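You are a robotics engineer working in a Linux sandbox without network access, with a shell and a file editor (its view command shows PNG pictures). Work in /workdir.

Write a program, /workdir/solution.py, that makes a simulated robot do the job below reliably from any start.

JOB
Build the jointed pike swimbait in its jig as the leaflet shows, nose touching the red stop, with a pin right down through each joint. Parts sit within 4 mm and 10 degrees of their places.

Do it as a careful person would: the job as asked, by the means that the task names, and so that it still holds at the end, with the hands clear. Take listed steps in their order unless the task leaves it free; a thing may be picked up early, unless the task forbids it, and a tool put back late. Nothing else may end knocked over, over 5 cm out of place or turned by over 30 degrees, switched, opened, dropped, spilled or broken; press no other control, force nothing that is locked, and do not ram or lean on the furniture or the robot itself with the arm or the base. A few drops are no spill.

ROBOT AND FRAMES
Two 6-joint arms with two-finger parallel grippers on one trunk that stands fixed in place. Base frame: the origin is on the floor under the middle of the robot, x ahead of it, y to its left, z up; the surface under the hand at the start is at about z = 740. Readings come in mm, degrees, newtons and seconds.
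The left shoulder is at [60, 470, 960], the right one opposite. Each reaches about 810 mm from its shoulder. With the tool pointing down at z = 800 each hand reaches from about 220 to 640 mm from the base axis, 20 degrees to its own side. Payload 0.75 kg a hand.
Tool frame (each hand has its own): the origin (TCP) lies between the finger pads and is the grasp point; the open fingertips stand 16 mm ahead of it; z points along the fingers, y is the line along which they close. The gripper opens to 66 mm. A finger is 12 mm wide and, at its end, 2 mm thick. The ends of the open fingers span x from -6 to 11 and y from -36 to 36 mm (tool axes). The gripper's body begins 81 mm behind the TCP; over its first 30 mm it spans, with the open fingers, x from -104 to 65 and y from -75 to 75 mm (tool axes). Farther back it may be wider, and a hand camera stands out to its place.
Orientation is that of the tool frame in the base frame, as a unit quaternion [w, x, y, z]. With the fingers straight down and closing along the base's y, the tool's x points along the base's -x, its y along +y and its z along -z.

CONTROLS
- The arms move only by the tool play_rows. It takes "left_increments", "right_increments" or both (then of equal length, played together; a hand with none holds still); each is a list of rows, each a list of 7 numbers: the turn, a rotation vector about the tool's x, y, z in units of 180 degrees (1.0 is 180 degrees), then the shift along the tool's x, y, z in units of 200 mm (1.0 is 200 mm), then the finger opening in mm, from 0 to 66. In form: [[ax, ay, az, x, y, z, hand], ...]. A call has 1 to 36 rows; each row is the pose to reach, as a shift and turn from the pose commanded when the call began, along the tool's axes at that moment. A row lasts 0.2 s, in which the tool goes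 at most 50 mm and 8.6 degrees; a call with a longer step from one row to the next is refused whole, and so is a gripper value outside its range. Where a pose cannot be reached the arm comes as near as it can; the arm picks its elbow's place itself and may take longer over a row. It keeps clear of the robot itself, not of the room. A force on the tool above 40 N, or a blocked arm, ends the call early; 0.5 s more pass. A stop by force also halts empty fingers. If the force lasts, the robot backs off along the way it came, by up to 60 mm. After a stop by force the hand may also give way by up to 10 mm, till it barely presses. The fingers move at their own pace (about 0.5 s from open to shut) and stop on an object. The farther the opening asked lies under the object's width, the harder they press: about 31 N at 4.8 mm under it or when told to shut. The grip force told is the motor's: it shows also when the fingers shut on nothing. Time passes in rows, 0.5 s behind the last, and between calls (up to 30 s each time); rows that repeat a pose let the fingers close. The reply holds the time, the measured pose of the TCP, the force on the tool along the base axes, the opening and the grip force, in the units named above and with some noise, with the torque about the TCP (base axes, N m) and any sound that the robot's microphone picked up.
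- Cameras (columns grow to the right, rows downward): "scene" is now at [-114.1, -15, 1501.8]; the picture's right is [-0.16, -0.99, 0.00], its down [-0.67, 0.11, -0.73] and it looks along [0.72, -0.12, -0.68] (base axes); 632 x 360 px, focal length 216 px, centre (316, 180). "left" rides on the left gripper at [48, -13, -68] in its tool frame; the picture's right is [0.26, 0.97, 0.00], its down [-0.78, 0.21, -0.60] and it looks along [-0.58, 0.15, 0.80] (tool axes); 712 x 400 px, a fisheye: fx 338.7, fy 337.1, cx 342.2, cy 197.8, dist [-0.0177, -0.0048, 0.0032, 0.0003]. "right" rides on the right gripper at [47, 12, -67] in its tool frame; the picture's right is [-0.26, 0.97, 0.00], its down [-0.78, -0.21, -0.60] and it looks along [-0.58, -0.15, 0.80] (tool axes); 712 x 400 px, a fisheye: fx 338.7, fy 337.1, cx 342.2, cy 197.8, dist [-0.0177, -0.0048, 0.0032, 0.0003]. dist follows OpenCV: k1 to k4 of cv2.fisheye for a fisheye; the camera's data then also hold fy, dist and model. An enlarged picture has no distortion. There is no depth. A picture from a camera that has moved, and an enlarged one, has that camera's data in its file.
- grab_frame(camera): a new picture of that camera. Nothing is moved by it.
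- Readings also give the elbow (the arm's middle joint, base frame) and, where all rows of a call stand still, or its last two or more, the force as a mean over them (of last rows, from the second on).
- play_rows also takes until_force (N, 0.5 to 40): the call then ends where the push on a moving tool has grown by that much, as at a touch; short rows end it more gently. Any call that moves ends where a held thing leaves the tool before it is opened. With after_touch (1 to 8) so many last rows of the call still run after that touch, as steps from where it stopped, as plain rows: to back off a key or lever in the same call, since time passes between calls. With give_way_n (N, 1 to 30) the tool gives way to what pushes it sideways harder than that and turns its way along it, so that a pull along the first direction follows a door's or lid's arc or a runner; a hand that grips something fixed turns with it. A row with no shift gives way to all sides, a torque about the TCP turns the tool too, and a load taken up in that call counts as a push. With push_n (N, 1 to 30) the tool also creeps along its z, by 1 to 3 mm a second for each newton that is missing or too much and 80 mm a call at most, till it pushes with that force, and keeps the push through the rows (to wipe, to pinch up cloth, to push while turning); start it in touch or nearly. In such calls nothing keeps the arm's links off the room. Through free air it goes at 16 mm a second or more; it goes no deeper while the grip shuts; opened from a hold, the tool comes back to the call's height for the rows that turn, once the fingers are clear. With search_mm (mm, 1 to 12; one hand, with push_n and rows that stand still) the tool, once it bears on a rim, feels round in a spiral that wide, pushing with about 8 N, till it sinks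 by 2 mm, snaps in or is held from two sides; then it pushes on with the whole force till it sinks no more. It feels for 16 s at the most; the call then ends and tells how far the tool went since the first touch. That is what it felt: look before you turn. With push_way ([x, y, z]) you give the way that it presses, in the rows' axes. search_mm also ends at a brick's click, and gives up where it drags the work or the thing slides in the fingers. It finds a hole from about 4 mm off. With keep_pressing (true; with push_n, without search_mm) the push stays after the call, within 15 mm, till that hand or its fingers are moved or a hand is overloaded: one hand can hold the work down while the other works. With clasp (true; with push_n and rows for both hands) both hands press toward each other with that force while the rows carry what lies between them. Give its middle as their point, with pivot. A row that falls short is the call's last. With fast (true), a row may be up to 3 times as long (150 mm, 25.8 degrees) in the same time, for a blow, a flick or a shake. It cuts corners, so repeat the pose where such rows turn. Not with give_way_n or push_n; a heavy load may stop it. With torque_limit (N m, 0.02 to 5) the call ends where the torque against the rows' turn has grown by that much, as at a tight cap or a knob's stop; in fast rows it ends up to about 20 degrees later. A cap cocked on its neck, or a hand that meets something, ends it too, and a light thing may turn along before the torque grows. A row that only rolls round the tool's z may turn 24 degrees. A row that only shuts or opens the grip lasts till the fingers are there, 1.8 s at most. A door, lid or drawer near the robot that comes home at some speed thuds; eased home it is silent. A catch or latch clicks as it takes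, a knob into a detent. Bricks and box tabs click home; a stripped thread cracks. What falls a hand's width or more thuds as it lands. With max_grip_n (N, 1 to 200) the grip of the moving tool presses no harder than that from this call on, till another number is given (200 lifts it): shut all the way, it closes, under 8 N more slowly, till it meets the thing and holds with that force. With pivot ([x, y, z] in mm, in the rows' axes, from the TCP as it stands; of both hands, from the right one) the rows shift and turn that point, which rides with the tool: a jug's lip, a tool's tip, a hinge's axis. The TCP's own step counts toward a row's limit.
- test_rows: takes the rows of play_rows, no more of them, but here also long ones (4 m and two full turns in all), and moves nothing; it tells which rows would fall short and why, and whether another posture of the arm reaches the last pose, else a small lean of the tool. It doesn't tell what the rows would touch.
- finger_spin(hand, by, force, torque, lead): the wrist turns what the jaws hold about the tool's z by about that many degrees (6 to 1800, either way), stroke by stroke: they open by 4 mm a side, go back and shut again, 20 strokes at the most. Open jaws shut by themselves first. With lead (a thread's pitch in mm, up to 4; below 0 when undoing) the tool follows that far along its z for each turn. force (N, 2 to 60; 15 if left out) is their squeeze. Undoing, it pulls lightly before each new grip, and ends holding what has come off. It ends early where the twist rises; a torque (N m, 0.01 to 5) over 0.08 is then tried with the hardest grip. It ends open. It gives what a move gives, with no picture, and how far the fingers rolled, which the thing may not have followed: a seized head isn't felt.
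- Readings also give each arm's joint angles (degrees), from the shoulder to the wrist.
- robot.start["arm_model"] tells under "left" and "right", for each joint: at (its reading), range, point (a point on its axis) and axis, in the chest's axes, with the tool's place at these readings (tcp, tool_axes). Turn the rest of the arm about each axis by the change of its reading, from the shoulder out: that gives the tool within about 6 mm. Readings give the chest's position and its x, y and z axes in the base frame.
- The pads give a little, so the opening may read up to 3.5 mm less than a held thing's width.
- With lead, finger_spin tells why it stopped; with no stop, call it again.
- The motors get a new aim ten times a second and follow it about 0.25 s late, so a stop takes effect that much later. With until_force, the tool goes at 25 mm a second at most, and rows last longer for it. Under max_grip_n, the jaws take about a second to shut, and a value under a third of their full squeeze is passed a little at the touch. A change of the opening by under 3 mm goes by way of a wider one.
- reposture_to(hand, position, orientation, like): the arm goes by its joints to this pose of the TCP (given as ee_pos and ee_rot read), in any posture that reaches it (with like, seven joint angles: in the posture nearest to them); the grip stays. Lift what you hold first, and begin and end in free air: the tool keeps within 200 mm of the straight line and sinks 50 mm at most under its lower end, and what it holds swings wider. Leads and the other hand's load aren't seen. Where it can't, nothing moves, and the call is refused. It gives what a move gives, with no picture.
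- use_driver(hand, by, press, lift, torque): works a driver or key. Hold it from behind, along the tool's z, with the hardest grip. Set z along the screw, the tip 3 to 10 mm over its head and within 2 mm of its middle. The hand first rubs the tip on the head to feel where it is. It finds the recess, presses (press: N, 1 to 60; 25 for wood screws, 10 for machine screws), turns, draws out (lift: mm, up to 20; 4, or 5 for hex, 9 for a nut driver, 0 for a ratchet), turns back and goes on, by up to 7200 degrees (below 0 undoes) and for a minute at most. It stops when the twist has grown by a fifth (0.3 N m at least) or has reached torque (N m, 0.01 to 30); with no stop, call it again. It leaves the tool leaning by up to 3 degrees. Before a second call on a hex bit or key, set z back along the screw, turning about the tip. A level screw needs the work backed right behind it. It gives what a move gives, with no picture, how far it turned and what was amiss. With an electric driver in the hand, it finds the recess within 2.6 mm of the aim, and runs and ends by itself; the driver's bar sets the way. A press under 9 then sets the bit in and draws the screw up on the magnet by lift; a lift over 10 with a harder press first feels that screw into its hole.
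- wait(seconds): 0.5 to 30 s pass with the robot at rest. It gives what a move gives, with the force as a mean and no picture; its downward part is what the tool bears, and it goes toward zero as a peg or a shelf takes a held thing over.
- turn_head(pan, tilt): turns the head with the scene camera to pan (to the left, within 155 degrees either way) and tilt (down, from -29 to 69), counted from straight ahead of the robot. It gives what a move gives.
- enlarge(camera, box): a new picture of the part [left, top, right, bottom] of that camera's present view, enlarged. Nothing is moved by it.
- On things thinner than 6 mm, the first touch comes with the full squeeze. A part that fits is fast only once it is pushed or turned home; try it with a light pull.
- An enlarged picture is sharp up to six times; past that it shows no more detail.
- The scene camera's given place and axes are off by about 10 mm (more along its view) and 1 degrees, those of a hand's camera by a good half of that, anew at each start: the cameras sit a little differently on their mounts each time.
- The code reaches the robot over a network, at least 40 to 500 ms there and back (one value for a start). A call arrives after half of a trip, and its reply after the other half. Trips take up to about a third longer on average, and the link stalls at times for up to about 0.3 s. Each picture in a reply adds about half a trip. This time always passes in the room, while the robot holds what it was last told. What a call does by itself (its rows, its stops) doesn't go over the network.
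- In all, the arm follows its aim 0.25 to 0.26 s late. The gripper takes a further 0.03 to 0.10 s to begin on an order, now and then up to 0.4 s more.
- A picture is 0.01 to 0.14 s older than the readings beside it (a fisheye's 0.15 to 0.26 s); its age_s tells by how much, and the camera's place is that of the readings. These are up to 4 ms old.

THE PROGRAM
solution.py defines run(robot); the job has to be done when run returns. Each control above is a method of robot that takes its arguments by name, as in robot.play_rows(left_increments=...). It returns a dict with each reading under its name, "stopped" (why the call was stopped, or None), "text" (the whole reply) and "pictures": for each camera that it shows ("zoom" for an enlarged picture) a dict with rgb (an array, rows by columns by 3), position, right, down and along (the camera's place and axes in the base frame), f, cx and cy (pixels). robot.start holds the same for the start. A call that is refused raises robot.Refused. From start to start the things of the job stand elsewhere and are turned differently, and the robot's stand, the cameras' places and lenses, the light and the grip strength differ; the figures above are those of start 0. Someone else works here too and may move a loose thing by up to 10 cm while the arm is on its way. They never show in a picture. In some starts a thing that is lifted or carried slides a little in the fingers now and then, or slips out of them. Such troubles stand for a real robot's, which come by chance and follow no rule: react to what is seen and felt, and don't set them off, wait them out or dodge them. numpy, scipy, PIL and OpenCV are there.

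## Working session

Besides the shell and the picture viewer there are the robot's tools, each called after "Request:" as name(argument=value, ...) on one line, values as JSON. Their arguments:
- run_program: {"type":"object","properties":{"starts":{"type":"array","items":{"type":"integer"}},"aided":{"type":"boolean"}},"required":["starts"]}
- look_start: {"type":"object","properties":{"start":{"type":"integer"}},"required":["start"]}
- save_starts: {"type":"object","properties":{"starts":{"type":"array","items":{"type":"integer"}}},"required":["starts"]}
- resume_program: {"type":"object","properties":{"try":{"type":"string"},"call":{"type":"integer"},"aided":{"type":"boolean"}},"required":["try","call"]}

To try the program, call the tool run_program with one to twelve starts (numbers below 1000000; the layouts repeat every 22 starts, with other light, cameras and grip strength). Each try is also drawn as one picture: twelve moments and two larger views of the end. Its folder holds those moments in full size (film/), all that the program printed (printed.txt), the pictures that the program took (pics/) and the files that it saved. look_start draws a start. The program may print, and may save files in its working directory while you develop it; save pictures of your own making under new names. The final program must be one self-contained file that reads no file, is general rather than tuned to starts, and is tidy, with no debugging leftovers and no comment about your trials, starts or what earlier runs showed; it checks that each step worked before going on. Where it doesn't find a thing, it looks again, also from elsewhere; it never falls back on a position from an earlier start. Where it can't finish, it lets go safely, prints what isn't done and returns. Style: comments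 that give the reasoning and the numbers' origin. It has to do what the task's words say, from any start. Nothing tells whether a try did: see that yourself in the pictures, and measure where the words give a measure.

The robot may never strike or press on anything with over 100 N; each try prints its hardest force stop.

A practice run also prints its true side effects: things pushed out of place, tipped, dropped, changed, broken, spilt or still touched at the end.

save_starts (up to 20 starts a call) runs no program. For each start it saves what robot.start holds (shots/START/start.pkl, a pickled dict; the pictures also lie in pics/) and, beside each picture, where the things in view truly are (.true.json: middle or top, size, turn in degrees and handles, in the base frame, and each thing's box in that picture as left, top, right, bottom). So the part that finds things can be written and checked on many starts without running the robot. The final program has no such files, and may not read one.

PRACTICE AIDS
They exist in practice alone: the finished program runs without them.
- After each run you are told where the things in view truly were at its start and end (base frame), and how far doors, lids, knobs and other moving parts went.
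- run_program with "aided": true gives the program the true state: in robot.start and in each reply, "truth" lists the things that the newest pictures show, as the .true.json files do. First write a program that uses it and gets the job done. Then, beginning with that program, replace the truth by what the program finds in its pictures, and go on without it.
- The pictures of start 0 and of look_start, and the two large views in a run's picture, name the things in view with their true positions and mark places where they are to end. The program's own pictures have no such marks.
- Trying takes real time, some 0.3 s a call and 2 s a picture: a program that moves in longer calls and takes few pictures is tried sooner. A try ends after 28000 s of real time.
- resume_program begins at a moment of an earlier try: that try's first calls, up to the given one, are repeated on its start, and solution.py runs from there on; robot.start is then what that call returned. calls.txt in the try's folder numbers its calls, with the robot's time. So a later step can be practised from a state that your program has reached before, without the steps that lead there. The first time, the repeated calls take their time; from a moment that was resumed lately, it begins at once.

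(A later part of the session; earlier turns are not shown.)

```bash
cd /workdir && cat src/d_*.py src/e_*.py
```

```text
# ---------------------------------------------------------------------------------------------
# Vision: things and cameras are moved till the shapes' outlines lie on the pictures' edges.
# ---------------------------------------------------------------------------------------------


def slack(place, angle, axes=np.eye(3)):
    """The covariance of a pose that may be off by so many mm and degrees (one number or three each)."""
    both = block_diag(axes, axes)
    return both @ np.diag(np.r_[np.ones(3) * place, np.radians(np.ones(3) * angle)] ** 2) @ both.T


class Thing:
    def __init__(self, shape, frame, doubt=slack(0.1, 0.1)):
        self.shape, self.pose, self.doubt = shape, frame, doubt
        self.pivot = shape.centre

    @property
    def centre(self):
        return carry(self.pose, self.pivot)

    def hides(self, points, eye):
        back = inverse(self.pose)
        return self.shape.hides(carry(back, points), carry(back, eye))

    def distance(self, points):
        return self.shape.distance(carry(inverse(self.pose), points))


class View:
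    """A picture with its lens. The pose's axes are the picture's right, down and along."""

    def __init__(self, picture):
        self.rgb = np.asarray(picture['rgb'], np.uint8)
        self.size = np.array(self.rgb.shape[1::-1])
        self.focal = np.array([picture['f'], picture.get('fy') or picture['f']], float)
        self.middle = np.array([picture['cx'], picture['cy']], float) - 0.5
        self.bend = picture['dist'] if picture.get('model') == 'fisheye' else None
        axes = np.array([picture['right'], picture['down'], picture['along']], float).T
        self.pose = pose(picture['position'], Rotation.from_matrix(axes).as_matrix())
        self.pivot, self.doubt = np.zeros(3), slack(10, 1)
        self.riders = []  # (shape, pose in the camera's frame) of what is fixed to the camera
        # In logarithms a shadow changes the brightness alone, and a colour cast shifts all alike.
        red, green, blue = np.log(self.rgb.astype(np.float32) + 10).transpose(2, 0, 1)
        self.pyramid = [np.dstack([0.25 * (red + green + blue), green - red, (red + green) / 2 - blue])]
        self.fields = {}

    @property
    def centre(self):
        return place_of(self.pose)

    def pixels(self, points):
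        local = (points - self.centre) @ axes_of(self.pose)
        if self.bend is None:
            return self.focal * local[..., :2] / np.maximum(local[..., 2:], 1e-3) + self.middle
        off_axis = norm(local[..., :2])[..., None] + 1e-9
        angle = np.arctan2(off_axis, local[..., 2:])
        angle = angle * (1 + sum(k * angle ** (2 * i + 2) for i, k in enumerate(self.bend)))
        return self.focal * angle * local[..., :2] / off_axis + self.middle

    def rays(self, pixels):
        flat = (np.asarray(pixels, float) - self.middle) / self.focal
        if self.bend is None:
            local = unit(np.concatenate([flat, np.ones_like(flat[..., :1])], -1))
        else:
            angle = bent = norm(flat)[..., None]
            for _ in range(5):
                angle = bent / (1 + sum(k * angle ** (2 * i + 2) for i, k in enumerate(self.bend)))
            local = np.concatenate([unit(flat) * np.sin(angle), np.cos(angle)], -1)
        return local @ axes_of(self.pose).T

    def on_level(self, pixels, height):
        rays = self.rays(pixels)
        return self.centre + rays * (height - self.centre[2]) / np.minimum(rays[..., 2:], -1e-3)

    def shows(self, points, border=3):
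        pixels = self.pixels(points)
        return np.all((pixels > border) & (pixels < self.size - 1 - border), -1)

    def pixel_mm(self, point):
        return norm(point - self.centre) / self.focal[0]

    def box_round(self, point, width):
        """The part of this picture that shows a field so many mm wide round a point."""
        half = min(width / 2 / self.pixel_mm(point), self.size[1] / 2 - 1)
        middle = np.clip(self.pixels(point), half, self.size - half)
        return [int(n) for n in (*(middle - half), *(middle + half))]

    def level(self, index):
        while len(self.pyramid) <= index:
            self.pyramid.append(cv2.pyrDown(self.pyramid[-1]))
        return self.pyramid[index]

    def field(self, index):
        """The edges as two channels, cos and sin of twice their angle, so that either sign counts."""
        if index not in self.fields:
            dx, dy = (cv2.Sobel(self.level(index), cv2.CV_32F, *order, scale=0.25) for order in ((1, 0), (0, 1)))
            xx, yy, xy = (dx * dx).sum(2), (dy * dy).sum(2), (dx * dy).sum(2)
            sharp = np.dstack([xx - yy, 2 * xy]) / (xx + yy + 0.15 ** 2)[..., None]
            self.fields[index] = cv2.GaussianBlur(sharp, (0, 0), 0.8)
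        return self.fields[index]

    def unhidden(self, points, others):
        seen = self.shows(points)
        for other in [*others, *(Thing(shape, self.pose @ at) for shape, at in self.riders)]:
            if seen.any():
                seen[seen] = ~other.hides(points[seen], self.centre)
        return seen

    def outline(self, thing, others=()):
        """The thing's outline as far as this picture shows it: points and the ways across them."""
        points, across = thing.shape.outline(carry(inverse(thing.pose), self.centre))
        points, across = carry(thing.pose, points), across @ axes_of(thing.pose).T
        seen = self.unhidden(points, [other for other in dict.fromkeys(others) if other is not thing])
        return points[seen], across[seen]

    def cover(self, thing):
        """The pixels that the thing's solids cover."""
        mask = np.zeros(self.size[::-1], np.uint8)
        pixels = np.clip(self.pixels(carry(thing.pose, thing.shape.corners)), -1e4, 1e4)
        return cv2.fillConvexPoly(mask, cv2.convexHull(np.int32(pixels.round())), 1) > 0

    def edges_near(self, points, across, index, count=8):
        """Looks across an outline in a picture halved index times. Gives the mm in a pixel at each
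        point, and for each pixel up to count away where an edge peaks and how sure it is (0 to 1)."""
        middle = self.pixels(points)
        way = self.pixels(points + 0.1 * across) - middle
        pixel_mm = 0.1 * 2 ** index / norm(way)
        steps = np.arange(-count - 2, count + 3)
        line = middle[:, None] / 2 ** index + steps[:, None] * unit(way)[:, None]
        beside = unit(way)[:, None, ::-1] * [1, -1]
        colours = sum(cv2.remap(self.level(index), np.float32(line + k * beside), None, cv2.INTER_LINEAR,
                                borderMode=cv2.BORDER_REPLICATE) for k in (-1, 0, 1)) / 3
        change = norm(colours[:, 2:] - colours[:, :-2])
        before, here, after = change[:, :-2], change[:, 1:-1], change[:, 2:]
        peak = (here >= before) & (here > after)
        offsets = steps[2:-2] + peak * 0.5 * (after - before) / (2 * here - before - after + 1e-9)
        # A step of 0.1 in the logarithm is a faint edge; grain stays well below that.
        return pixel_mm, offsets, peak * here ** 2 / (here ** 2 + 0.1 ** 2)

    def match(self, thing, others=(), within=0.35):
        """The share of the thing's visible outline that has an edge within so many mm, and its length."""
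        points, across = self.outline(thing, others)
        if len(points) < 5:
            return 0.0, 0.0
        index = max(0, int(np.log2(within / self.pixel_mm(points.mean(0)) / 1.5)))
        pixel_mm, offsets, sure = self.edges_near(points, across, index, 5)
        width = np.maximum(within / pixel_mm, 0.8)[:, None]
        return (sure * np.exp(-0.5 * (offsets / width) ** 2)).max(1).mean(), len(points) * thing.shape.spacing


def match(views, thing, others=()):
    """The share of the thing's outline that lies on edges, over all views."""
    shares, lengths = np.transpose([view.match(thing, others) for view in views])
    return shares @ lengths / (lengths.sum() + 5)


def beliefs(*items):
    return {item: (item.pose, item.doubt) for item in items}


def fit(views, things, free, reach, obstacles=()):
    """Moves some things and views so that the things' outlines lie on the edges of all views. free
    holds for each of them the pose and covariance believed so far; reach is the first error in mm."""
    slots = {item: slice(6 * i, 6 * i + 6) for i, item in enumerate(free)}
    stiffness = block_diag(*(np.linalg.inv(doubt) for _, doubt in free.values()))
    finest = min(view.pixel_mm(things[0].centre) for view in views)
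    rounds = max(0, int(np.ceil(np.log2(reach / 4 / finest))))
    for halvings in [rounds, *range(rounds, -1, -1), 0]:
        parts = []
        for view, thing in itertools.product(views, things):
            points, across = view.outline(thing, [*things, *obstacles])
            if len(points) < 5:
                continue
            index = max(0, int(round(np.log2(finest * 2 ** halvings / view.pixel_mm(points.mean(0))))))
            pixel_mm, offsets, sure = view.edges_near(points, across, index)
            rows = np.zeros((len(points), len(stiffness)))
            for item, sign in ((thing, 1), (view, -1)):
                if item in slots:
                    rows[:, slots[item]] = sign * np.c_[across, np.cross(points - item.centre, across)]
            # An edge is good to about a pixel and the shapes to 0.2 mm, and such errors run alike
            # along some 6 mm of outline.
            weights = min(1, thing.shape.spacing / 6) / (1 + (0.2 / pixel_mm) ** 2)
            parts.append((rows / pixel_mm[:, None], offsets, sure, weights))
        if not parts:
            return
        rows, offsets, sure, weights = map(np.concatenate, zip(*parts))
        moved = np.concatenate([twist_between(guess, item.pose, item.pivot) for item, (guess, _) in free.items()])
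        step = np.zeros(len(moved))
        # Each point is drawn to the edges near it; the range narrows as the outline settles.
        for width in np.geomspace(3.5, 1.2, 10):
            pull = sure * np.exp(-0.5 * ((offsets - (rows @ step)[:, None]) / width) ** 2)
            total = pull.sum(1)
            aim = (pull * offsets).sum(1) / (total + 1e-9)
            weighted = rows.T * (weights * total / (total + 0.3))
            doubt = np.linalg.inv(weighted @ rows + stiffness)
            step = doubt @ (weighted @ aim - stiffness @ moved)
        for item, slot in slots.items():
            item.pose, item.doubt = twisted(item.pose, step[slot], item.centre), doubt[slot, slot]


def slide(view, things, reach, obstacles=(), rolls=(0,), scales=(1,)):
    """Slides, rolls and scales the things' outline over the picture, up to reach mm. Gives the
    motion in the room, as a pose, that takes them to the best place, and its score."""
    points, across = map(np.vstack, zip(*(view.outline(t, [*things, *obstacles]) for t in things)))
    if len(points) < 5:
        return np.eye(4), 0.0
    centre = points.mean(0)
    grain = max(0.4, min(norm(points - centre).mean() / 30, reach / 8))
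    index = max(0, int(round(np.log2(grain / view.pixel_mm(centre)))))
    margin = int(reach / view.pixel_mm(centre) / 2 ** index) + 1
    field, sight = view.field(index), unit(centre - view.centre)
    # Of two places that match alike, as along a rail, the nearer one wins.
    favour = 1 - 0.15 * np.add.outer(*[np.linspace(-1, 1, 2 * margin + 1) ** 2] * 2)
    best = (-np.inf, None, None)
    for roll, scale in itertools.product(rolls, scales):
        motion = shifted(turned_about(np.eye(4), turn(sight, roll), centre), (centre - view.centre) * (1 / scale - 1))
        pixels = view.pixels(carry(motion, points))
        u, v = unit(view.pixels(carry(motion, points + 0.1 * across)) - pixels).T
        cells = np.round(pixels / 2 ** index).astype(int)
        low, high = cells.min(0), cells.max(0) + 1
        stamp = np.zeros((*(high - low)[::-1], 2), np.float32)
        np.add.at(stamp, tuple((cells - low).T[::-1]), np.c_[u * u - v * v, 2 * u * v])
        window = cv2.warpAffine(field, np.c_[np.eye(2), margin - low], tuple(int(n) for n in high - low + 2 * margin))
        _, score, _, at = cv2.minMaxLoc(cv2.matchTemplate(window, stamp, cv2.TM_CCORR) * favour)
        if score > best[0]:
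            best = (score, motion, (np.array(at) - margin) * 2 ** index)
    score, motion, offset = best
    swing = spin(np.cross(sight, view.rays(view.pixels(centre) + offset)))
    return turned_about(motion, swing, view.centre), score / len(points)


# ---------------------------------------------------------------------------------------------
# The arms: their geometry, where they truly are, and how to bring soft joints to a pose.
# ---------------------------------------------------------------------------------------------

DOWN = np.diag([-1.0, 1.0, -1.0])
OPEN = 66.0

# The hand as balls [x, y, z, radius] in the tool's frame; a finger's y counts from its inner face.
FINGER_BALLS = np.array(
    [[x, y, z, radius] for z, xs, y, radius in (
        (15, (-1.7, 2.6, 7), 0.6, 1), (10, (-2.7, 2.6, 7), 2.2, 2), (4, (-4, 1.5, 7), 4, 3.2), (-4, (-5, 7), 6.4, 4.6),
        (-14, (-7, 7), 9.3, 6.5), (-26, (-9, 9), 13, 9), (-42, (-11, 15), 16, 12), (-62, (-10, 10), 16, 13))
     for x in xs])
BODY_BALLS = np.array(
    [[x, y, -91, 16] for x in (-7, 7) for y in (-60, -36, -12, 12, 36, 60)]  # the fingers' rail
    + [[50, y, -76, 17] for y in (-12, 12)]  # the camera
    + [[-78, y, -120, 27] for y in (-10, 10)] + [[-42, 0, -120, 20]]  # the mount on the other side
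    + [[0, 0, -125, 33], [0, 0, -165, 40], [0, 0, -200, 45]], float)  # motor and wrist


class Trouble(Exception):
    """A step has not worked out; the message says what was seen."""


class Link:
    """Calls the robot and keeps its newest readings."""

    def __init__(self, robot):
        self.robot, self.readings = robot, dict(robot.start)

    def call(self, control, **arguments):
        reply = getattr(self.robot, control)(**arguments)
        self.readings.update(reply)
        return reply

    def picture(self, camera, box=None):
        reply = self.call('enlarge', camera=camera, box=box) if box else self.call('grab_frame', camera=camera)
        return next(iter(reply['pictures'].values()))


class Arm:
    # Link lengths and joint ranges from robot.start['arm_model']; the upper arm has a kink at its end.
    UPPER, FORE, HAND, KINK = 305.9, 299.6, 199.7, 11.31
    FLANGE = turn(Y, -90) @ DOWN
    # The elbow is kept from straightening and the wrist from passing through its straight posture.
    LOWEST = np.array([-175, -104, 24, -150, 8, -175])
    HIGHEST = np.array([175, 70, 178, 150, 126, 175])
    # Friction: a joint's command leads it by SAG + PLAY degrees when it rises and by SAG - PLAY when it falls.
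    SAG, PLAY = np.array([0, -0.65, 0.35, 0, -0.3, 0]), np.array([0.27, 0.65, 0.2, 0.15, 0.1, 0.15])
    # What makes the hand lie off its reading: offsets of the six joints, a shift of the shoulder
    # against the frame that the scene camera set up, a turn of the hand, and a rest that holds nearby.
    NEARBY = slack(1.5, 0.35)
    FIRST_DOUBT = block_diag(np.diag(np.radians([1.5, 1, 1, 2.5, 2.5, 2.5]) ** 2), slack([20, 20, 6], 0.7), NEARBY)

    def __init__(self, link, side):
        self.link, self.side = link, side
        self.outward = 1 if side == 'left' else -1
        self.shoulder = np.array([60, 470 * self.outward, 960.0])
        self.command, self.opening = self.reading, OPEN
        self.errors, self.doubt = np.zeros(18), self.FIRST_DOUBT
        self.last_fix = self.joints(self.reading)
        self.taken = np.zeros(6)  # where each joint's command stands within its play
        self.lens = View(link.robot.start['pictures'][side])
        self.mount = inverse(self.reading) @ self.lens.pose
        # The thing in the fingers, its pose in the tool's frame and its width between them.
        self.held, self.grip, self.held_width = None, None, None

    # ----- geometry

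    def chain(self, angles):
        """For joint angles: a point on each joint's axis, the axes, and the tool's pose."""
        base = turn(Z, angles[..., 0])
        upper = base @ turn(Y, angles[..., 1] + self.KINK - 90)
        fore = base @ turn(Y, angles[..., 1] + angles[..., 2] - 90)
        rolled = fore @ turn(X, angles[..., 3])
        bent = rolled @ turn(Y, angles[..., 4])
        tool = bent @ turn(X, angles[..., 5]) @ self.FLANGE
        elbow = self.shoulder + self.UPPER * upper[..., 0]
        wrist = elbow + self.FORE * fore[..., 0]
        points = np.stack(np.broadcast_arrays(self.shoulder, self.shoulder, elbow, wrist, wrist, wrist), -2)
        axes = np.stack([base[..., 2], base[..., 1], base[..., 1], fore[..., 0], rolled[..., 1], bent[..., 0]], -2)
        return points, axes, pose(wrist + self.HAND * tool[..., 2], tool)

    def joints(self, tool):
        """The joint angles for a pose; if it is too far, the elbow comes out straight."""
        wrist = place_of(tool) - self.HAND * tool[..., :3, 2] - self.shoulder
        reach = np.clip(norm(wrist), 60, self.UPPER + self.FORE - 0.01)
        heading = np.degrees(np.arctan2(wrist[..., 1], wrist[..., 0]))
        rise = np.degrees(np.arcsin(unit(wrist)[..., 2])
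                          + np.arccos((self.UPPER ** 2 + reach ** 2 - self.FORE ** 2) / (2 * self.UPPER * reach)))
        bend = np.degrees(np.arccos((reach ** 2 - self.UPPER ** 2 - self.FORE ** 2) / (2 * self.UPPER * self.FORE)))
        rest = turn(Y, rise - bend) @ turn(Z, -heading) @ axes_of(tool) @ self.FLANGE.T
        hand = np.degrees([np.arctan2(rest[..., 1, 0], -rest[..., 2, 0]), np.arccos(np.clip(rest[..., 0, 0], -1, 1)),
                           np.arctan2(rest[..., 0, 1], rest[..., 0, 2])])
        return np.stack([heading, 90 - self.KINK - rise, bend + self.KINK, *hand], -1)

    def freedom(self, angles):
        """The degrees that are left to the nearest end of a joint's range."""
        return np.minimum(angles - self.LOWEST, self.HIGHEST - angles).min(-1)

    def balls(self, tool, opening, forearm=False):
        """The centres and radii of balls that fill the hand at a pose or at a stack of poses."""
        fingers = [(FINGER_BALLS + [0, opening / 2, 0, 0]) * [1, side, 1, 1] for side in (-1, 1)]
        hand = np.vstack([*fingers, BODY_BALLS])
        centres, radii = carry(tool, hand[:, :3]), hand[:, 3]
        if forearm:
            elbow, wrist = np.split(self.chain(self.joints(tool))[0][..., 2:4, :], 2, -2)
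            centres = np.concatenate([centres, wrist + np.linspace(0.15, 1, 6)[:, None] * (elbow - wrist)], -2)
            radii = np.r_[radii, np.full(6, 45)]
        return centres, radii

    # ----- where the hand truly is

    @property
    def reading(self):
        w, x, y, z = self.link.readings[self.side + '_ee_rot']
        return pose(self.link.readings[self.side + '_ee_pos'], Rotation.from_quat([x, y, z, w]).as_matrix())

    @property
    def width(self):
        return self.link.readings[self.side + '_width']

    @property
    def tool(self):
        return self.truth_of(self.reading)

    def effect(self, angles):
        """The tool's twist for each of the 18 errors, and the share of the nearby one that holds here."""
        points, axes, tool = self.chain(angles)
        effect = np.zeros(angles.shape[:-1] + (6, 18))
        effect[..., :6] = np.swapaxes(np.concatenate([np.cross(axes, place_of(tool)[..., None, :] - points), axes], -1), -1, -2)
        effect[..., :3, 6:9], effect[..., 3:, 9:12], effect[..., 12:] = np.eye(3), axes_of(tool), np.eye(6)
        share = np.exp(-norm((angles - self.last_fix) / [30, 40, 60, 60, 60, 120]))
        return effect, np.where(np.arange(18) < 12, 1, share[..., None])

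    def offset(self, reading):
        effect, kept = self.effect(self.joints(reading))
        return (effect @ (kept * self.errors)[..., None])[..., 0]

    def truth_of(self, reading):
        return twisted(reading, self.offset(reading), place_of(reading))

    def reading_for(self, tool, rounds=4):
        reading = tool
        for _ in range(rounds):
            reading = twisted(tool, -self.offset(reading), place_of(tool))
        return reading

    def expected(self):
        """The errors and their covariance as they hold here, and how they move the camera."""
        effect, kept = self.effect(self.joints(self.reading))
        doubt = self.doubt * np.outer(kept, kept)
        doubt[12:, 12:] += (1 - kept[-1] ** 2) * self.NEARBY + slack(0.3, 0.1)
        doubt[6:8, 6:8] += 0.3 ** 2 * np.eye(2)  # the board is loose and may creep
        lever = axes_of(self.tool) @ place_of(self.mount)
        effect[:3] += np.cross(effect[3:].T, lever).T
        return kept * self.errors, doubt, effect

    def learn(self, view):
        """Kalman step: takes over where a fit has found the camera, for a view just taken."""
        errors, doubt, effect = self.expected()
        before = effect @ doubt @ effect.T
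        gain = doubt @ effect.T @ np.linalg.inv(before)
        self.errors = errors + gain @ twist_between(self.tool @ self.mount, view.pose)
        self.doubt = doubt - gain @ (before - view.doubt) @ gain.T
        self.last_fix = self.joints(self.reading)
        self.follow()

    def is_placed(self):
        """Whether the camera's place is known to a few mm here."""
        _, doubt, effect = self.expected()
        return np.trace((effect @ doubt @ effect.T)[:3, :3]) < 4 ** 2

    def follow(self):
        if self.held:
            self.held.pose = self.tool @ self.grip

    # ----- the camera

    def fingers(self, tool):
        return [Thing(shape, tool @ pose([0, side * self.width / 2, 0])) for side, shape in FINGERS.items()]

    def look(self, point=None, width=None):
        """A new picture, if a point is given of a field so many mm wide round it."""
        self.lens.pose = self.tool @ self.mount
        view = View(self.link.picture(self.side, None if point is None else self.lens.box_round(point, width)))
        _, doubt, effect = self.expected()
        view.pose, view.doubt = self.tool @ self.mount, effect @ doubt @ effect.T
        view.riders = [(finger.shape, finger.pose) for finger in self.fingers(inverse(self.mount))]
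        self.follow()
        return view

    def find_mount(self, view):
        """The camera sits some mm off its given place. The open fingers in its picture tell where."""
        given, fingers, tips = self.mount, self.fingers(np.eye(4)), np.array([2.5, 0, 8])
        view.riders, tries = [], []
        for back in (-12, -6, 0, 6, 12):
            view.pose = shifted(given, back * unit(place_of(given)))
            for _ in range(2):
                view.pose = shifted(view.pose, tips - carry(slide(view, fingers, 15)[0], tips))
            fit([view], fingers, {view: (given, slack(6, 0.4))}, 4)
            tries.append((min(view.match(finger)[0] for finger in fingers), view.pose))
        score, mount = max(tries, key=lambda found: found[0])
        if score > 0.5:
            self.mount = mount
        return score > 0.5

    # ----- moving

    def play(self, commands, hold=0, **options):
        """Plays commanded poses, with steps put in where a row would be too long."""
        steps = []
        for goal in commands:
            last = steps[-1] if steps else self.command
            count = int(max(norm(place_of(goal) - place_of(last)) / 48, angle_between(goal, last) / 8.4)) + 1
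            steps.extend(between(last, goal, np.arange(1, count + 1) / count))
        steps += steps[-1:] * hold
        for change in np.diff(self.joints(np.array([self.command, *steps])), axis=0):
            self.taken = np.clip(self.taken + change, -self.PLAY, self.PLAY)
        while steps:
            # A row's turn is counted from the call's start and must stay under half a turn.
            batch = list(itertools.takewhile(lambda step: angle_between(step, self.command) < 160, steps[:36]))
            relative = inverse(self.command) @ np.array(batch)
            rows = np.c_[rotation_vector(relative) / np.pi, place_of(relative) / 200, np.full(len(batch), self.opening)]
            reply = self.link.call('play_rows', **{self.side + '_increments': rows.tolist()}, **options)
            self.command, steps = batch[-1], steps[len(batch):]
            self.follow()
            if reply['stopped'] or 'out of reach' in reply['text']:
                self.command = self.reading
                raise Trouble(f"the {self.side} arm was stopped ({reply['stopped'] or 'out of reach'})")

    def play_joints(self, angles, **options):
        self.play(self.chain(np.clip(angles, self.LOWEST - 6, self.HIGHEST - 0.3))[2], **options)

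    def sweep(self, angles):
        """Moves through rows of joint angles in free air, each command ahead by the sag and the play."""
        change = np.diff(angles, axis=0, prepend=[self.joints(self.reading)])
        self.play_joints(angles + self.SAG + self.PLAY * np.clip(change / 0.1, -1, 1), hold=1)

    def turn_joints(self, changes, **options):
        """Turns the joints on from where they are. One that has to turn back first crosses its play."""
        angles = self.joints(self.reading)
        # A command that is farther ahead than friction explains is pressing on something: ease that off.
        ahead = np.clip(self.joints(self.command) - angles, self.SAG - self.PLAY - 0.5, self.SAG + self.PLAY + 0.5)
        crossing = np.where(abs(changes[-1]) > self.PLAY / 6, np.sign(changes[-1]) * self.PLAY - self.taken, 0)
        self.play_joints(angles + ahead + crossing + changes, **options)

    def glide(self, goal, step=8.0, **options):
        """Moves the tool straight to a true pose near by."""
        start, goal = self.reading, self.reading_for(goal)
        count = int(max(norm(place_of(goal) - place_of(start)) / step, angle_between(start, goal) / 4)) + 1
        angles = self.joints(between(start, goal, np.arange(1, count + 1) / count))
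        self.turn_joints(angles - self.joints(start), **options)

    def nudge(self, shift, point):
        """Shifts a point of the tool by a few mm, with the least turning of the joints that stick most."""
        points, axes, tool = self.chain(self.joints(self.reading))
        levers = np.radians(np.cross(axes, carry(tool, point) - points))
        ease = levers * np.array([1, 0.4, 1, 0.5, 1, 0.1])[:, None]
        self.turn_joints((ease @ np.linalg.solve(levers.T @ ease, shift))[None])

    def settle(self, goal, point=(2.5, 0, 11), within=1.0, height=1.5, tries=8):
        """Brings a point of the tool to its place. Each move ends some tenths of a mm off by chance,
        but a joint at rest stays put: so it corrects by a part of the miss till one try is good."""
        for _ in range(tries):
            miss = carry(goal, point) - carry(self.tool, point)
            if norm(miss) > 6 or angle_between(goal, self.tool) > 2:
                self.glide(goal)
            elif norm(miss[:2]) > within or abs(miss[2]) > height:
                self.nudge(miss * np.where(abs(miss) > 1.5, 0.8, 0.5), point)
            else:
                return True
        return False

    def push(self, way, step=2.0, **options):
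        """Shifts the command, so that the tool presses with about 1 N for each mm that it can't follow."""
        count = int(norm(way) / step) + 1
        self.play(shifted(self.command, np.outer(np.arange(1, count + 1) / count, way)), **options)

    def set_fingers(self, opening, force=200):
        self.opening = float(np.clip(opening, 0, OPEN))
        self.play([self.command], hold=1, max_grip_n=force)
```

```bash
cd /workdir && cat src/f_*.py src/g_*.py
```

```text
# ---------------------------------------------------------------------------------------------
# Finding the bench and the loose parts.
# ---------------------------------------------------------------------------------------------

# How a segment can lie: upright, on either flank, or standing on its rear end.
RESTS = {'upright': np.eye(3), 'left flank': turn(X, -90), 'right flank': turn(X, 90), 'end': turn(Y, 90)}


def colour_masks(view):
    """The blue of the mat and the green of the segments. In the view's two colour channels the mat
    reads about (0.15, -0.33), the table (-0.26, 0.44) and a segment (0.24, 0.5)."""
    _, greenness, yellowness = cv2.GaussianBlur(view.level(0), (0, 0), 1.0).transpose(2, 0, 1)
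    return (yellowness < -0.15) & (greenness > -0.05), (greenness > 0.03) & (yellowness > 0.18)


def patches(mask, least):
    """The pixels of each connected patch that has at least so many, the largest first."""
    count, labels, stats, _ = cv2.connectedComponentsWithStats(np.uint8(mask))
    order = sorted(range(1, count), key=lambda label: -stats[label, cv2.CC_STAT_AREA])
    return [np.argwhere(labels == label)[:, ::-1] for label in order if stats[label, cv2.CC_STAT_AREA] >= least]


def find_bench(view):
    """The bench in a scene picture, or None. The view is moved a little to stand right against it."""
    mats = patches(colour_masks(view)[0], 0.01 * view.size.prod())
    if not mats:
        return None
    flat = view.on_level(cv2.convexHull(np.int32(mats[0]))[:, 0], BOARD_Z)
    corners = cv2.boxPoints(cv2.minAreaRect(np.float32(flat[:, :2])))
    side = max(corners[1] - corners[0], corners[2] - corners[1], key=norm)
    given, tries = view.pose, []
    for way in (side, -side):
        axes = turn(Z, np.degrees(np.arctan2(way[1], way[0])))
        middle = axes @ [(BOARD[0] + BOARD[1]) / 2, (BOARD[2] + BOARD[3]) / 2, 0]
        bench = Thing(BENCH, pose(np.r_[corners.mean(0), CHANNEL_Z] - middle, axes), slack([30, 30, 0.1], [0.01, 0.01, 3]))
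        view.pose = given
        fit([view], [bench], {**beliefs(bench), view: (given, slack(15, 1.2))}, 20)
        tries.append((view.match(bench, within=1.2)[0], bench, view.pose))
    score, bench, view.pose = max(tries, key=lambda found: found[0])
    return bench if score > 0.55 else None


def inside_board(bench, points):
    """How many mm inside the board's edge a point lies, as seen from above."""
    x, y, _ = np.moveaxis(carry(inverse(bench.pose), points), -1, 0)
    return np.min([x - BOARD[0], BOARD[1] - x, y - BOARD[2], BOARD[3] - y], 0)


def resting(bench, shape, axes, spot):
    """The pose of a shape with its middle over a spot, let down on the board or the table."""
    points = (shape.surface - shape.centre) @ np.swapaxes(axes, -1, -2)
    ground = np.where(inside_board(bench, points + spot) > 0, BOARD_Z, TABLE_Z)
    height = (ground - points[..., 2]).max(-1)
    return pose(spot * [1, 1, 0] + height[..., None] * Z - axes @ shape.centre, axes)


def laid(view, bench, shape, axes, pixel):
    """A thing that shows at a pixel. Across the board's edge it tips outward as long as it sinks."""
    spot = view.on_level(pixel, BOARD_Z + 15)
    for _ in range(2):
        inward = unit(inside_board(bench, spot + np.eye(3)) - inside_board(bench, spot))
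        on_edge = abs(inside_board(bench, spot)) < shape.radius
        poses = resting(bench, shape, turn(np.cross(inward, Z), np.arange(0, 24 if on_edge else 1, 3)) @ axes, spot)
        heights = carry(poses, shape.centre)[:, 2]
        lowest = np.argmax(np.diff(heights, append=np.inf) > 0)
        spot = view.on_level(pixel, heights[lowest])
    doubt = slack([10, 10, 2], [8, 8, 15]) if on_edge else slack([10, 10, 0.7], [4, 4, 15])
    return Thing(shape, pose(spot - axes_of(poses[lowest]) @ shape.centre, axes_of(poses[lowest])), doubt)


def recognise(view, bench, pixel, colour, shape, obstacles):
    """Tries a shape in every way that it can lie at a pixel. Gives the best score and its thing.
    colour marks the pixels that have the shape's colour."""
    around = np.zeros(colour.shape, np.uint8)
    cv2.circle(around, np.int32(pixel), int(36 / view.pixel_mm(view.on_level(pixel, BOARD_Z + 15))), 1, -1)
    wanted = colour & (around > 0)

    def filling(thing):
        """The share of the colour near by that the thing covers; less if little of it is coloured."""
        cover = view.cover(thing)
        return (cover & wanted).sum() / (wanted.sum() + 1) * min(1, 0.4 + (cover & colour).sum() / (cover.sum() + 1))

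    tries, fits = [], []
    for rest, yaw in itertools.product(RESTS.values(), range(0, 360, 15)):
        thing = laid(view, bench, shape, turn(Z, yaw) @ rest, pixel)
        motion, score = slide(view, [thing], 16)
        thing.pose = motion @ thing.pose
        tries.append((score * filling(thing), turn(Z, yaw) @ rest, view.pixels(thing.centre)))
    for _, axes, at in sorted(tries, key=lambda found: -found[0])[:8]:
        thing = laid(view, bench, shape, axes, at)
        fit([view], [thing], beliefs(thing), 5, obstacles)
        fits.append((view.match(thing, obstacles)[0] * np.sqrt(filling(thing)), thing))
    return max(fits, key=lambda found: found[0])


# ---------------------------------------------------------------------------------------------
# Planning: what is in the way, which grasps serve, and where a camera gets a clear view.
# ---------------------------------------------------------------------------------------------


class Room:
    """What is believed to be where."""

    def __init__(self, bench, arms):
        self.bench, self.arms, self.parts = bench, arms, {}
        # The leaflet stands at least 25 mm behind the board and leans back; the robot has a base plate.
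        self.scenery = [Thing(plain_box(-200, 450, 0, 60, 0, 300), bench.pose @ pose([0, 186, -28], turn(X, -18))),
                        Thing(plain_box(-300, 185, -650, 650, 700, 840), np.eye(4))]

    @property
    def things(self):
        return [self.bench, *self.parts.values()]

    def gaps(self, centres, radii, ignore=()):
        """The least gap between some balls and the room, counted up to 30 mm, for stacks of balls."""
        radii = np.broadcast_to(radii, centres.shape[:-1])
        gaps = np.minimum(centres[..., 2] - TABLE_Z - radii, 30)
        for thing in self.things + self.scenery:
            if thing not in ignore:
                local = carry(inverse(thing.pose), centres)
                near = np.maximum(thing.shape.low - local, local - thing.shape.high).max(-1) - radii < gaps
                gaps[near] = np.minimum(gaps[near], thing.shape.distance(local[near]) - radii[near])
        return gaps.min(-1)

    def other_than(self, arm):
        return next(other for other in self.arms if other is not arm)

    def gaps_to_other(self, arm, tools):
        """The least gap between the arm, at each of some poses, and the other arm where it is."""
        other = self.other_than(arm)
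        (mine, my_radii), (its, its_radii) = arm.balls(tools, OPEN, True), other.balls(other.tool, other.width, True)
        gaps = cdist(mine.reshape(-1, 3), its) - its_radii
        return (gaps.min(1).reshape(mine.shape[:-1]) - my_radii).min(-1)

    def route(self, arm, goal):
        """Rows of joint angles to a pose: straight in the joints, lifted over what is in the way."""
        start, end = arm.joints(arm.reading), arm.joints(arm.reading_for(goal))
        drawn_in = [0, -25, 25, 0, 0, 0]  # the shoulder back and the elbow bent
        shares = np.linspace(0, 1, 61)
        hump = np.minimum(1, 1.5 * np.sin(np.pi * shares))
        for lift, draw in sorted(itertools.product((0, 25, 50, 80, 120), (0, 0.3, 0.6, 1)), key=lambda way: way[0] + 90 * way[1]):
            readings = shifted(arm.chain(start + np.outer(shares, end - start) + draw * np.outer(hump, drawn_in))[2],
                               lift * np.outer(hump, Z))
            angles, tools = arm.joints(readings), arm.truth_of(readings)
            gaps = self.gaps(*arm.balls(tools, arm.width, True), [arm.held])
            gaps = np.minimum(gaps, self.gaps_to_other(arm, tools) - 10)
            if arm.held:
                gaps = np.minimum(gaps, self.gaps(carry(tools @ arm.grip, arm.held.shape.surface[::6]), 1, [arm.held]))
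            # Under way the arm trails its command, so it needs more room than at either end.
            needed = np.minimum(22, np.minimum(gaps[0] + 60 * shares, gaps[-1] + 60 * shares[::-1]) - 2)
            limit = min(0, *arm.freedom(angles[[0, -1]])) - 0.1
            if np.all(gaps > needed) and arm.freedom(angles).min() > limit and abs(np.diff(angles, axis=0)).max() < 15:
                rows = np.maximum(norm(np.diff(place_of(tools), axis=0)) / 44, angle_between(tools[1:], tools[:-1]) / 7.6)
                rows = np.r_[0, np.cumsum(rows + 1e-6)]
                # Half a row at the start, and a half and a quarter at the end, ease the arm in and out.
                steps = np.r_[0.5, np.ones(int(rows[-1])), 0.5, 0.25]
                at = np.cumsum(steps) * rows[-1] / steps.sum()
                return np.transpose([np.interp(at, rows, column) for column in angles.T])
        return None

    def strain(self, arm, tools):
        """A cost for being near the ends of the joints' ranges; infinite out of reach."""
        freedom = arm.freedom(arm.joints(arm.reading_for(tools, 2)))
        return np.where(freedom > 1.5, 12 / np.maximum(freedom, 1.5), np.inf)

    def viewpoints(self, arm, points, across=None):
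        """Poses from which the hand's camera sees some points, best first; across another view, if given."""
        heading, tilt, roll, upward, distance = grid(range(0, 360, 15), (0, 20, 40, 55), (0, 60, -60, 120, -120, 180),
                                                     (0, 18, 32), (150, 190, 240))
        axes = turn(Z, heading) @ turn(Y, -tilt) @ DOWN @ turn(Z, roll)
        sights = (axes @ axes_of(arm.mount) @ turn(X, upward))[..., 2]
        eyes = points.mean(0) - sights * distance[:, None]
        tools = pose(eyes - axes @ place_of(arm.mount), axes)
        travel = abs(arm.joints(tools) - arm.joints(arm.reading)).max(-1)
        cost = self.strain(arm, tools) + distance / 40 + travel / 60 + ((angle_of(sights, -Z) - 55) / 20) ** 2
        if across is not None:
            cost += 10 * (unit(sights * [1, 1, 0]) @ unit(across * [1, 1, 0])) ** 2
        other = self.other_than(arm)
        blockers, radii = other.balls(other.tool, other.width, True)
        for index in np.argsort(cost)[:min(400, np.isfinite(cost).sum())]:
            tool, eye = tools[index], eyes[index]
            if self.gaps(*arm.balls(tool, OPEN, True)) < 15 or self.gaps_to_other(arm, tool) < 35:
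                continue
            lines = points[:, None] + np.linspace(0.05, 1, 40)[:, None] * (eye - points[:, None])
            covers = [*arm.fingers(tool), *(thing for thing in self.things if thing.distance(points).min() > 6)]
            if (cdist(lines.reshape(-1, 3), blockers) > radii).all() and not any(c.hides(points, eye).any() for c in covers):
                yield tool


class Grasps:
    """Ways to hold a part: poses of the tool in the part's frame, each with the width held."""

    def __init__(self, *families):
        """A family is (point of the part, its depth along the fingers, closing axis, width, pitches)."""
        poses, widths, points = [], [], []
        for point, depth, closing, width, pitches in families:
            for side in (1, -1):
                axes = turn(closing, np.array(pitches)) @ np.array([-X, closing, np.cross(-X, closing)]).T
                axes = axes * [side, side, 1]
                poses.extend(pose(point - axes @ [2.5, 0, depth], axes))
                widths += [width] * len(pitches)
                points += [point] * len(pitches)
        self.poses, self.widths, self.points = np.array(poses), np.array(widths), np.array(points, float)


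def segment_grasps(flank_x, flank_width, back_x, back_height):
    """Across the flanks where they are widest, or across back and underside, near the centre of mass."""
    all_round = range(0, 360, 10)
    return Grasps(([flank_x, 0, 22], 11, Y, flank_width, all_round),
                  ([back_x, 0, back_height / 2], 12, Z, back_height, all_round))


GRASPS = {
    'head': segment_grasps(47, 26.3, 55, 40.3),
    'chest': segment_grasps(33, 27.8, 33, 44.4),
    'belly': segment_grasps(30, 27.2, 30, 44.4),
    'tail': segment_grasps(27, 23.0, 24, 40.5),
    'pin': Grasps(([0, 0, -PIN_HEAD / 2], 12.5, Y, 7.2, range(-60, -20, 5))),
    'tail fin': Grasps(*((point, 11, Y, 3.7, range(-65, 70, 5)) for point in ([22, 0, 2], [32, 0, 5], [42, 0, 11]))),
    'dorsal fin': Grasps(([4, 0, 10], 12, Y, 3.5, range(-65, 70, 5))),
}


class Station:
    """A place at which a part is taken or left: the part's poses there, any of which will do.
    At a pick-up the fingers may also come askew, since the part turns as they close."""

    def __init__(self, poses, askew=((0, 0),), rise=50.0):
        self.poses, self.askew, self.rise = np.reshape(poses, (-1, 4, 4)), np.array(askew, float), rise

    def rate(self, room, arm, part, grasps):
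        """For each grasp the cost of its best tool pose here, and that pose."""
        lean, twist = self.askew.T
        tips = pose([2.5, 0, 11])
        skew = tips @ pose(axes=turn(X, lean) @ turn(Z, twist)) @ inverse(tips)
        tools = (self.poses[None, :, None] @ grasps.poses[:, None, None] @ skew).reshape(len(grasps.poses), -1, 4, 4)
        tilt = angle_of(tools[..., :3, 2], -Z)
        cost = (tilt / 35) ** 2 + np.tile(norm(self.askew) / 5 + (norm(self.askew) / 12) ** 2, len(self.poses))
        cost[(tilt > 66) | (abs(tools[..., 2, 1]) > 0.45)] = np.inf
        for height in (0, self.rise):
            usable = np.isfinite(cost)
            cost[usable] += room.strain(arm, shifted(tools[usable], height * Z)) / 2
        # Only each grasp's best few poses are worth the test for room.
        cost[cost > np.sort(cost, 1)[:, :12][:, -1:]] = np.inf
        for width in np.unique(grasps.widths):
            usable = np.isfinite(cost) & (grasps.widths == width)[:, None]
            if usable.any():
                way_in = shifted(tools[usable][:, None], np.outer([0, 0.25, 0.5, 1], self.rise * Z))
                centres, radii = arm.balls(way_in, wide_enough(width))
                # The fingers come down beside the part, but the hand's body has to clear the part too.
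                body = carry(inverse(self.poses[0]), centres[..., -len(BODY_BALLS):, :])
                gap = np.minimum(room.gaps(centres, radii, [part]), (part.shape.distance(body) - BODY_BALLS[:, 3]).min(-1)).min(-1)
                cost[usable] += np.where(gap > 0, 8 / (1 + np.maximum(gap, 0)), np.inf)
        best = cost.argmin(1)
        return cost[np.arange(len(cost)), best], tools[np.arange(len(cost)), best]


def wide_enough(width):
    return min(OPEN, width + 16)


def relay_stations(room, part, kind):
    """Free spots at which a part can be put down to be taken anew, by the other hand or another way."""
    shape, spots = part.shape, [[352, y, 0] for y in range(-180, 360, 60)]
    spots += [carry(room.bench.pose, [x, y, 0]) for x in (-160, -90, 400) for y in (-20, 50)]
    spots = np.array(spots, float)
    spots = spots[abs(inside_board(room.bench, spots)) > 45]
    tops = spots * [1, 1, 0] + (BOARD_Z + 45) * Z
    spots = spots[room.gaps(tops[:, None] + 45 * np.c_[circle(0, 0, 1, 8), np.zeros(8)], 15, [part]) > 8]
    rests = [RESTS['upright'], RESTS['end']] if kind in SEGMENTS else []
    return [Station(resting(room.bench, shape, turn(Z, yaw) @ rest, spot))
            for spot in spots for rest in rests for yaw in range(0, 360, 30)]


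Carry = collections.namedtuple('Carry', 'arm grasp width take leave station')


def next_carry(room, part, kind, start, goal, banned=()):
    """The first carry of the cheapest way from one station to another, over up to three relays."""
    grasps = GRASPS[kind]
    for stations in (lambda: [start, goal], lambda: [start, goal, *relay_stations(room, part, kind)]):
        stations = stations()
        rated = [[station.rate(room, arm, part, grasps) for station in stations] for arm in room.arms]
        costs = np.array([[cost for cost, _ in row] for row in rated])  # by arm, station and grasp
        for arm, grasp in banned:
            costs[room.arms.index(arm), 0, grasp] = np.inf
        to_go = np.where(np.arange(len(stations)) == 1, 0, np.inf)
        for _ in range(3):
            onward = (costs + to_go[:, None]).min(1)
            to_go[2:] = 20 + (costs[:, 2:] + onward[:, None]).min((0, 2))
        total = costs[:, :1] + costs + to_go[:, None]
        arm, station, grasp = np.unravel_index(total.argmin(), total.shape)
        if total.min() < (25 if len(stations) == 2 and kind in SEGMENTS else np.inf):
            return Carry(room.arms[arm], grasp, grasps.widths[grasp], rated[arm][0][1][grasp],
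                         rated[arm][station][1][grasp], stations[station])
    raise Trouble(f'no hand can bring the {kind} to its place')
```

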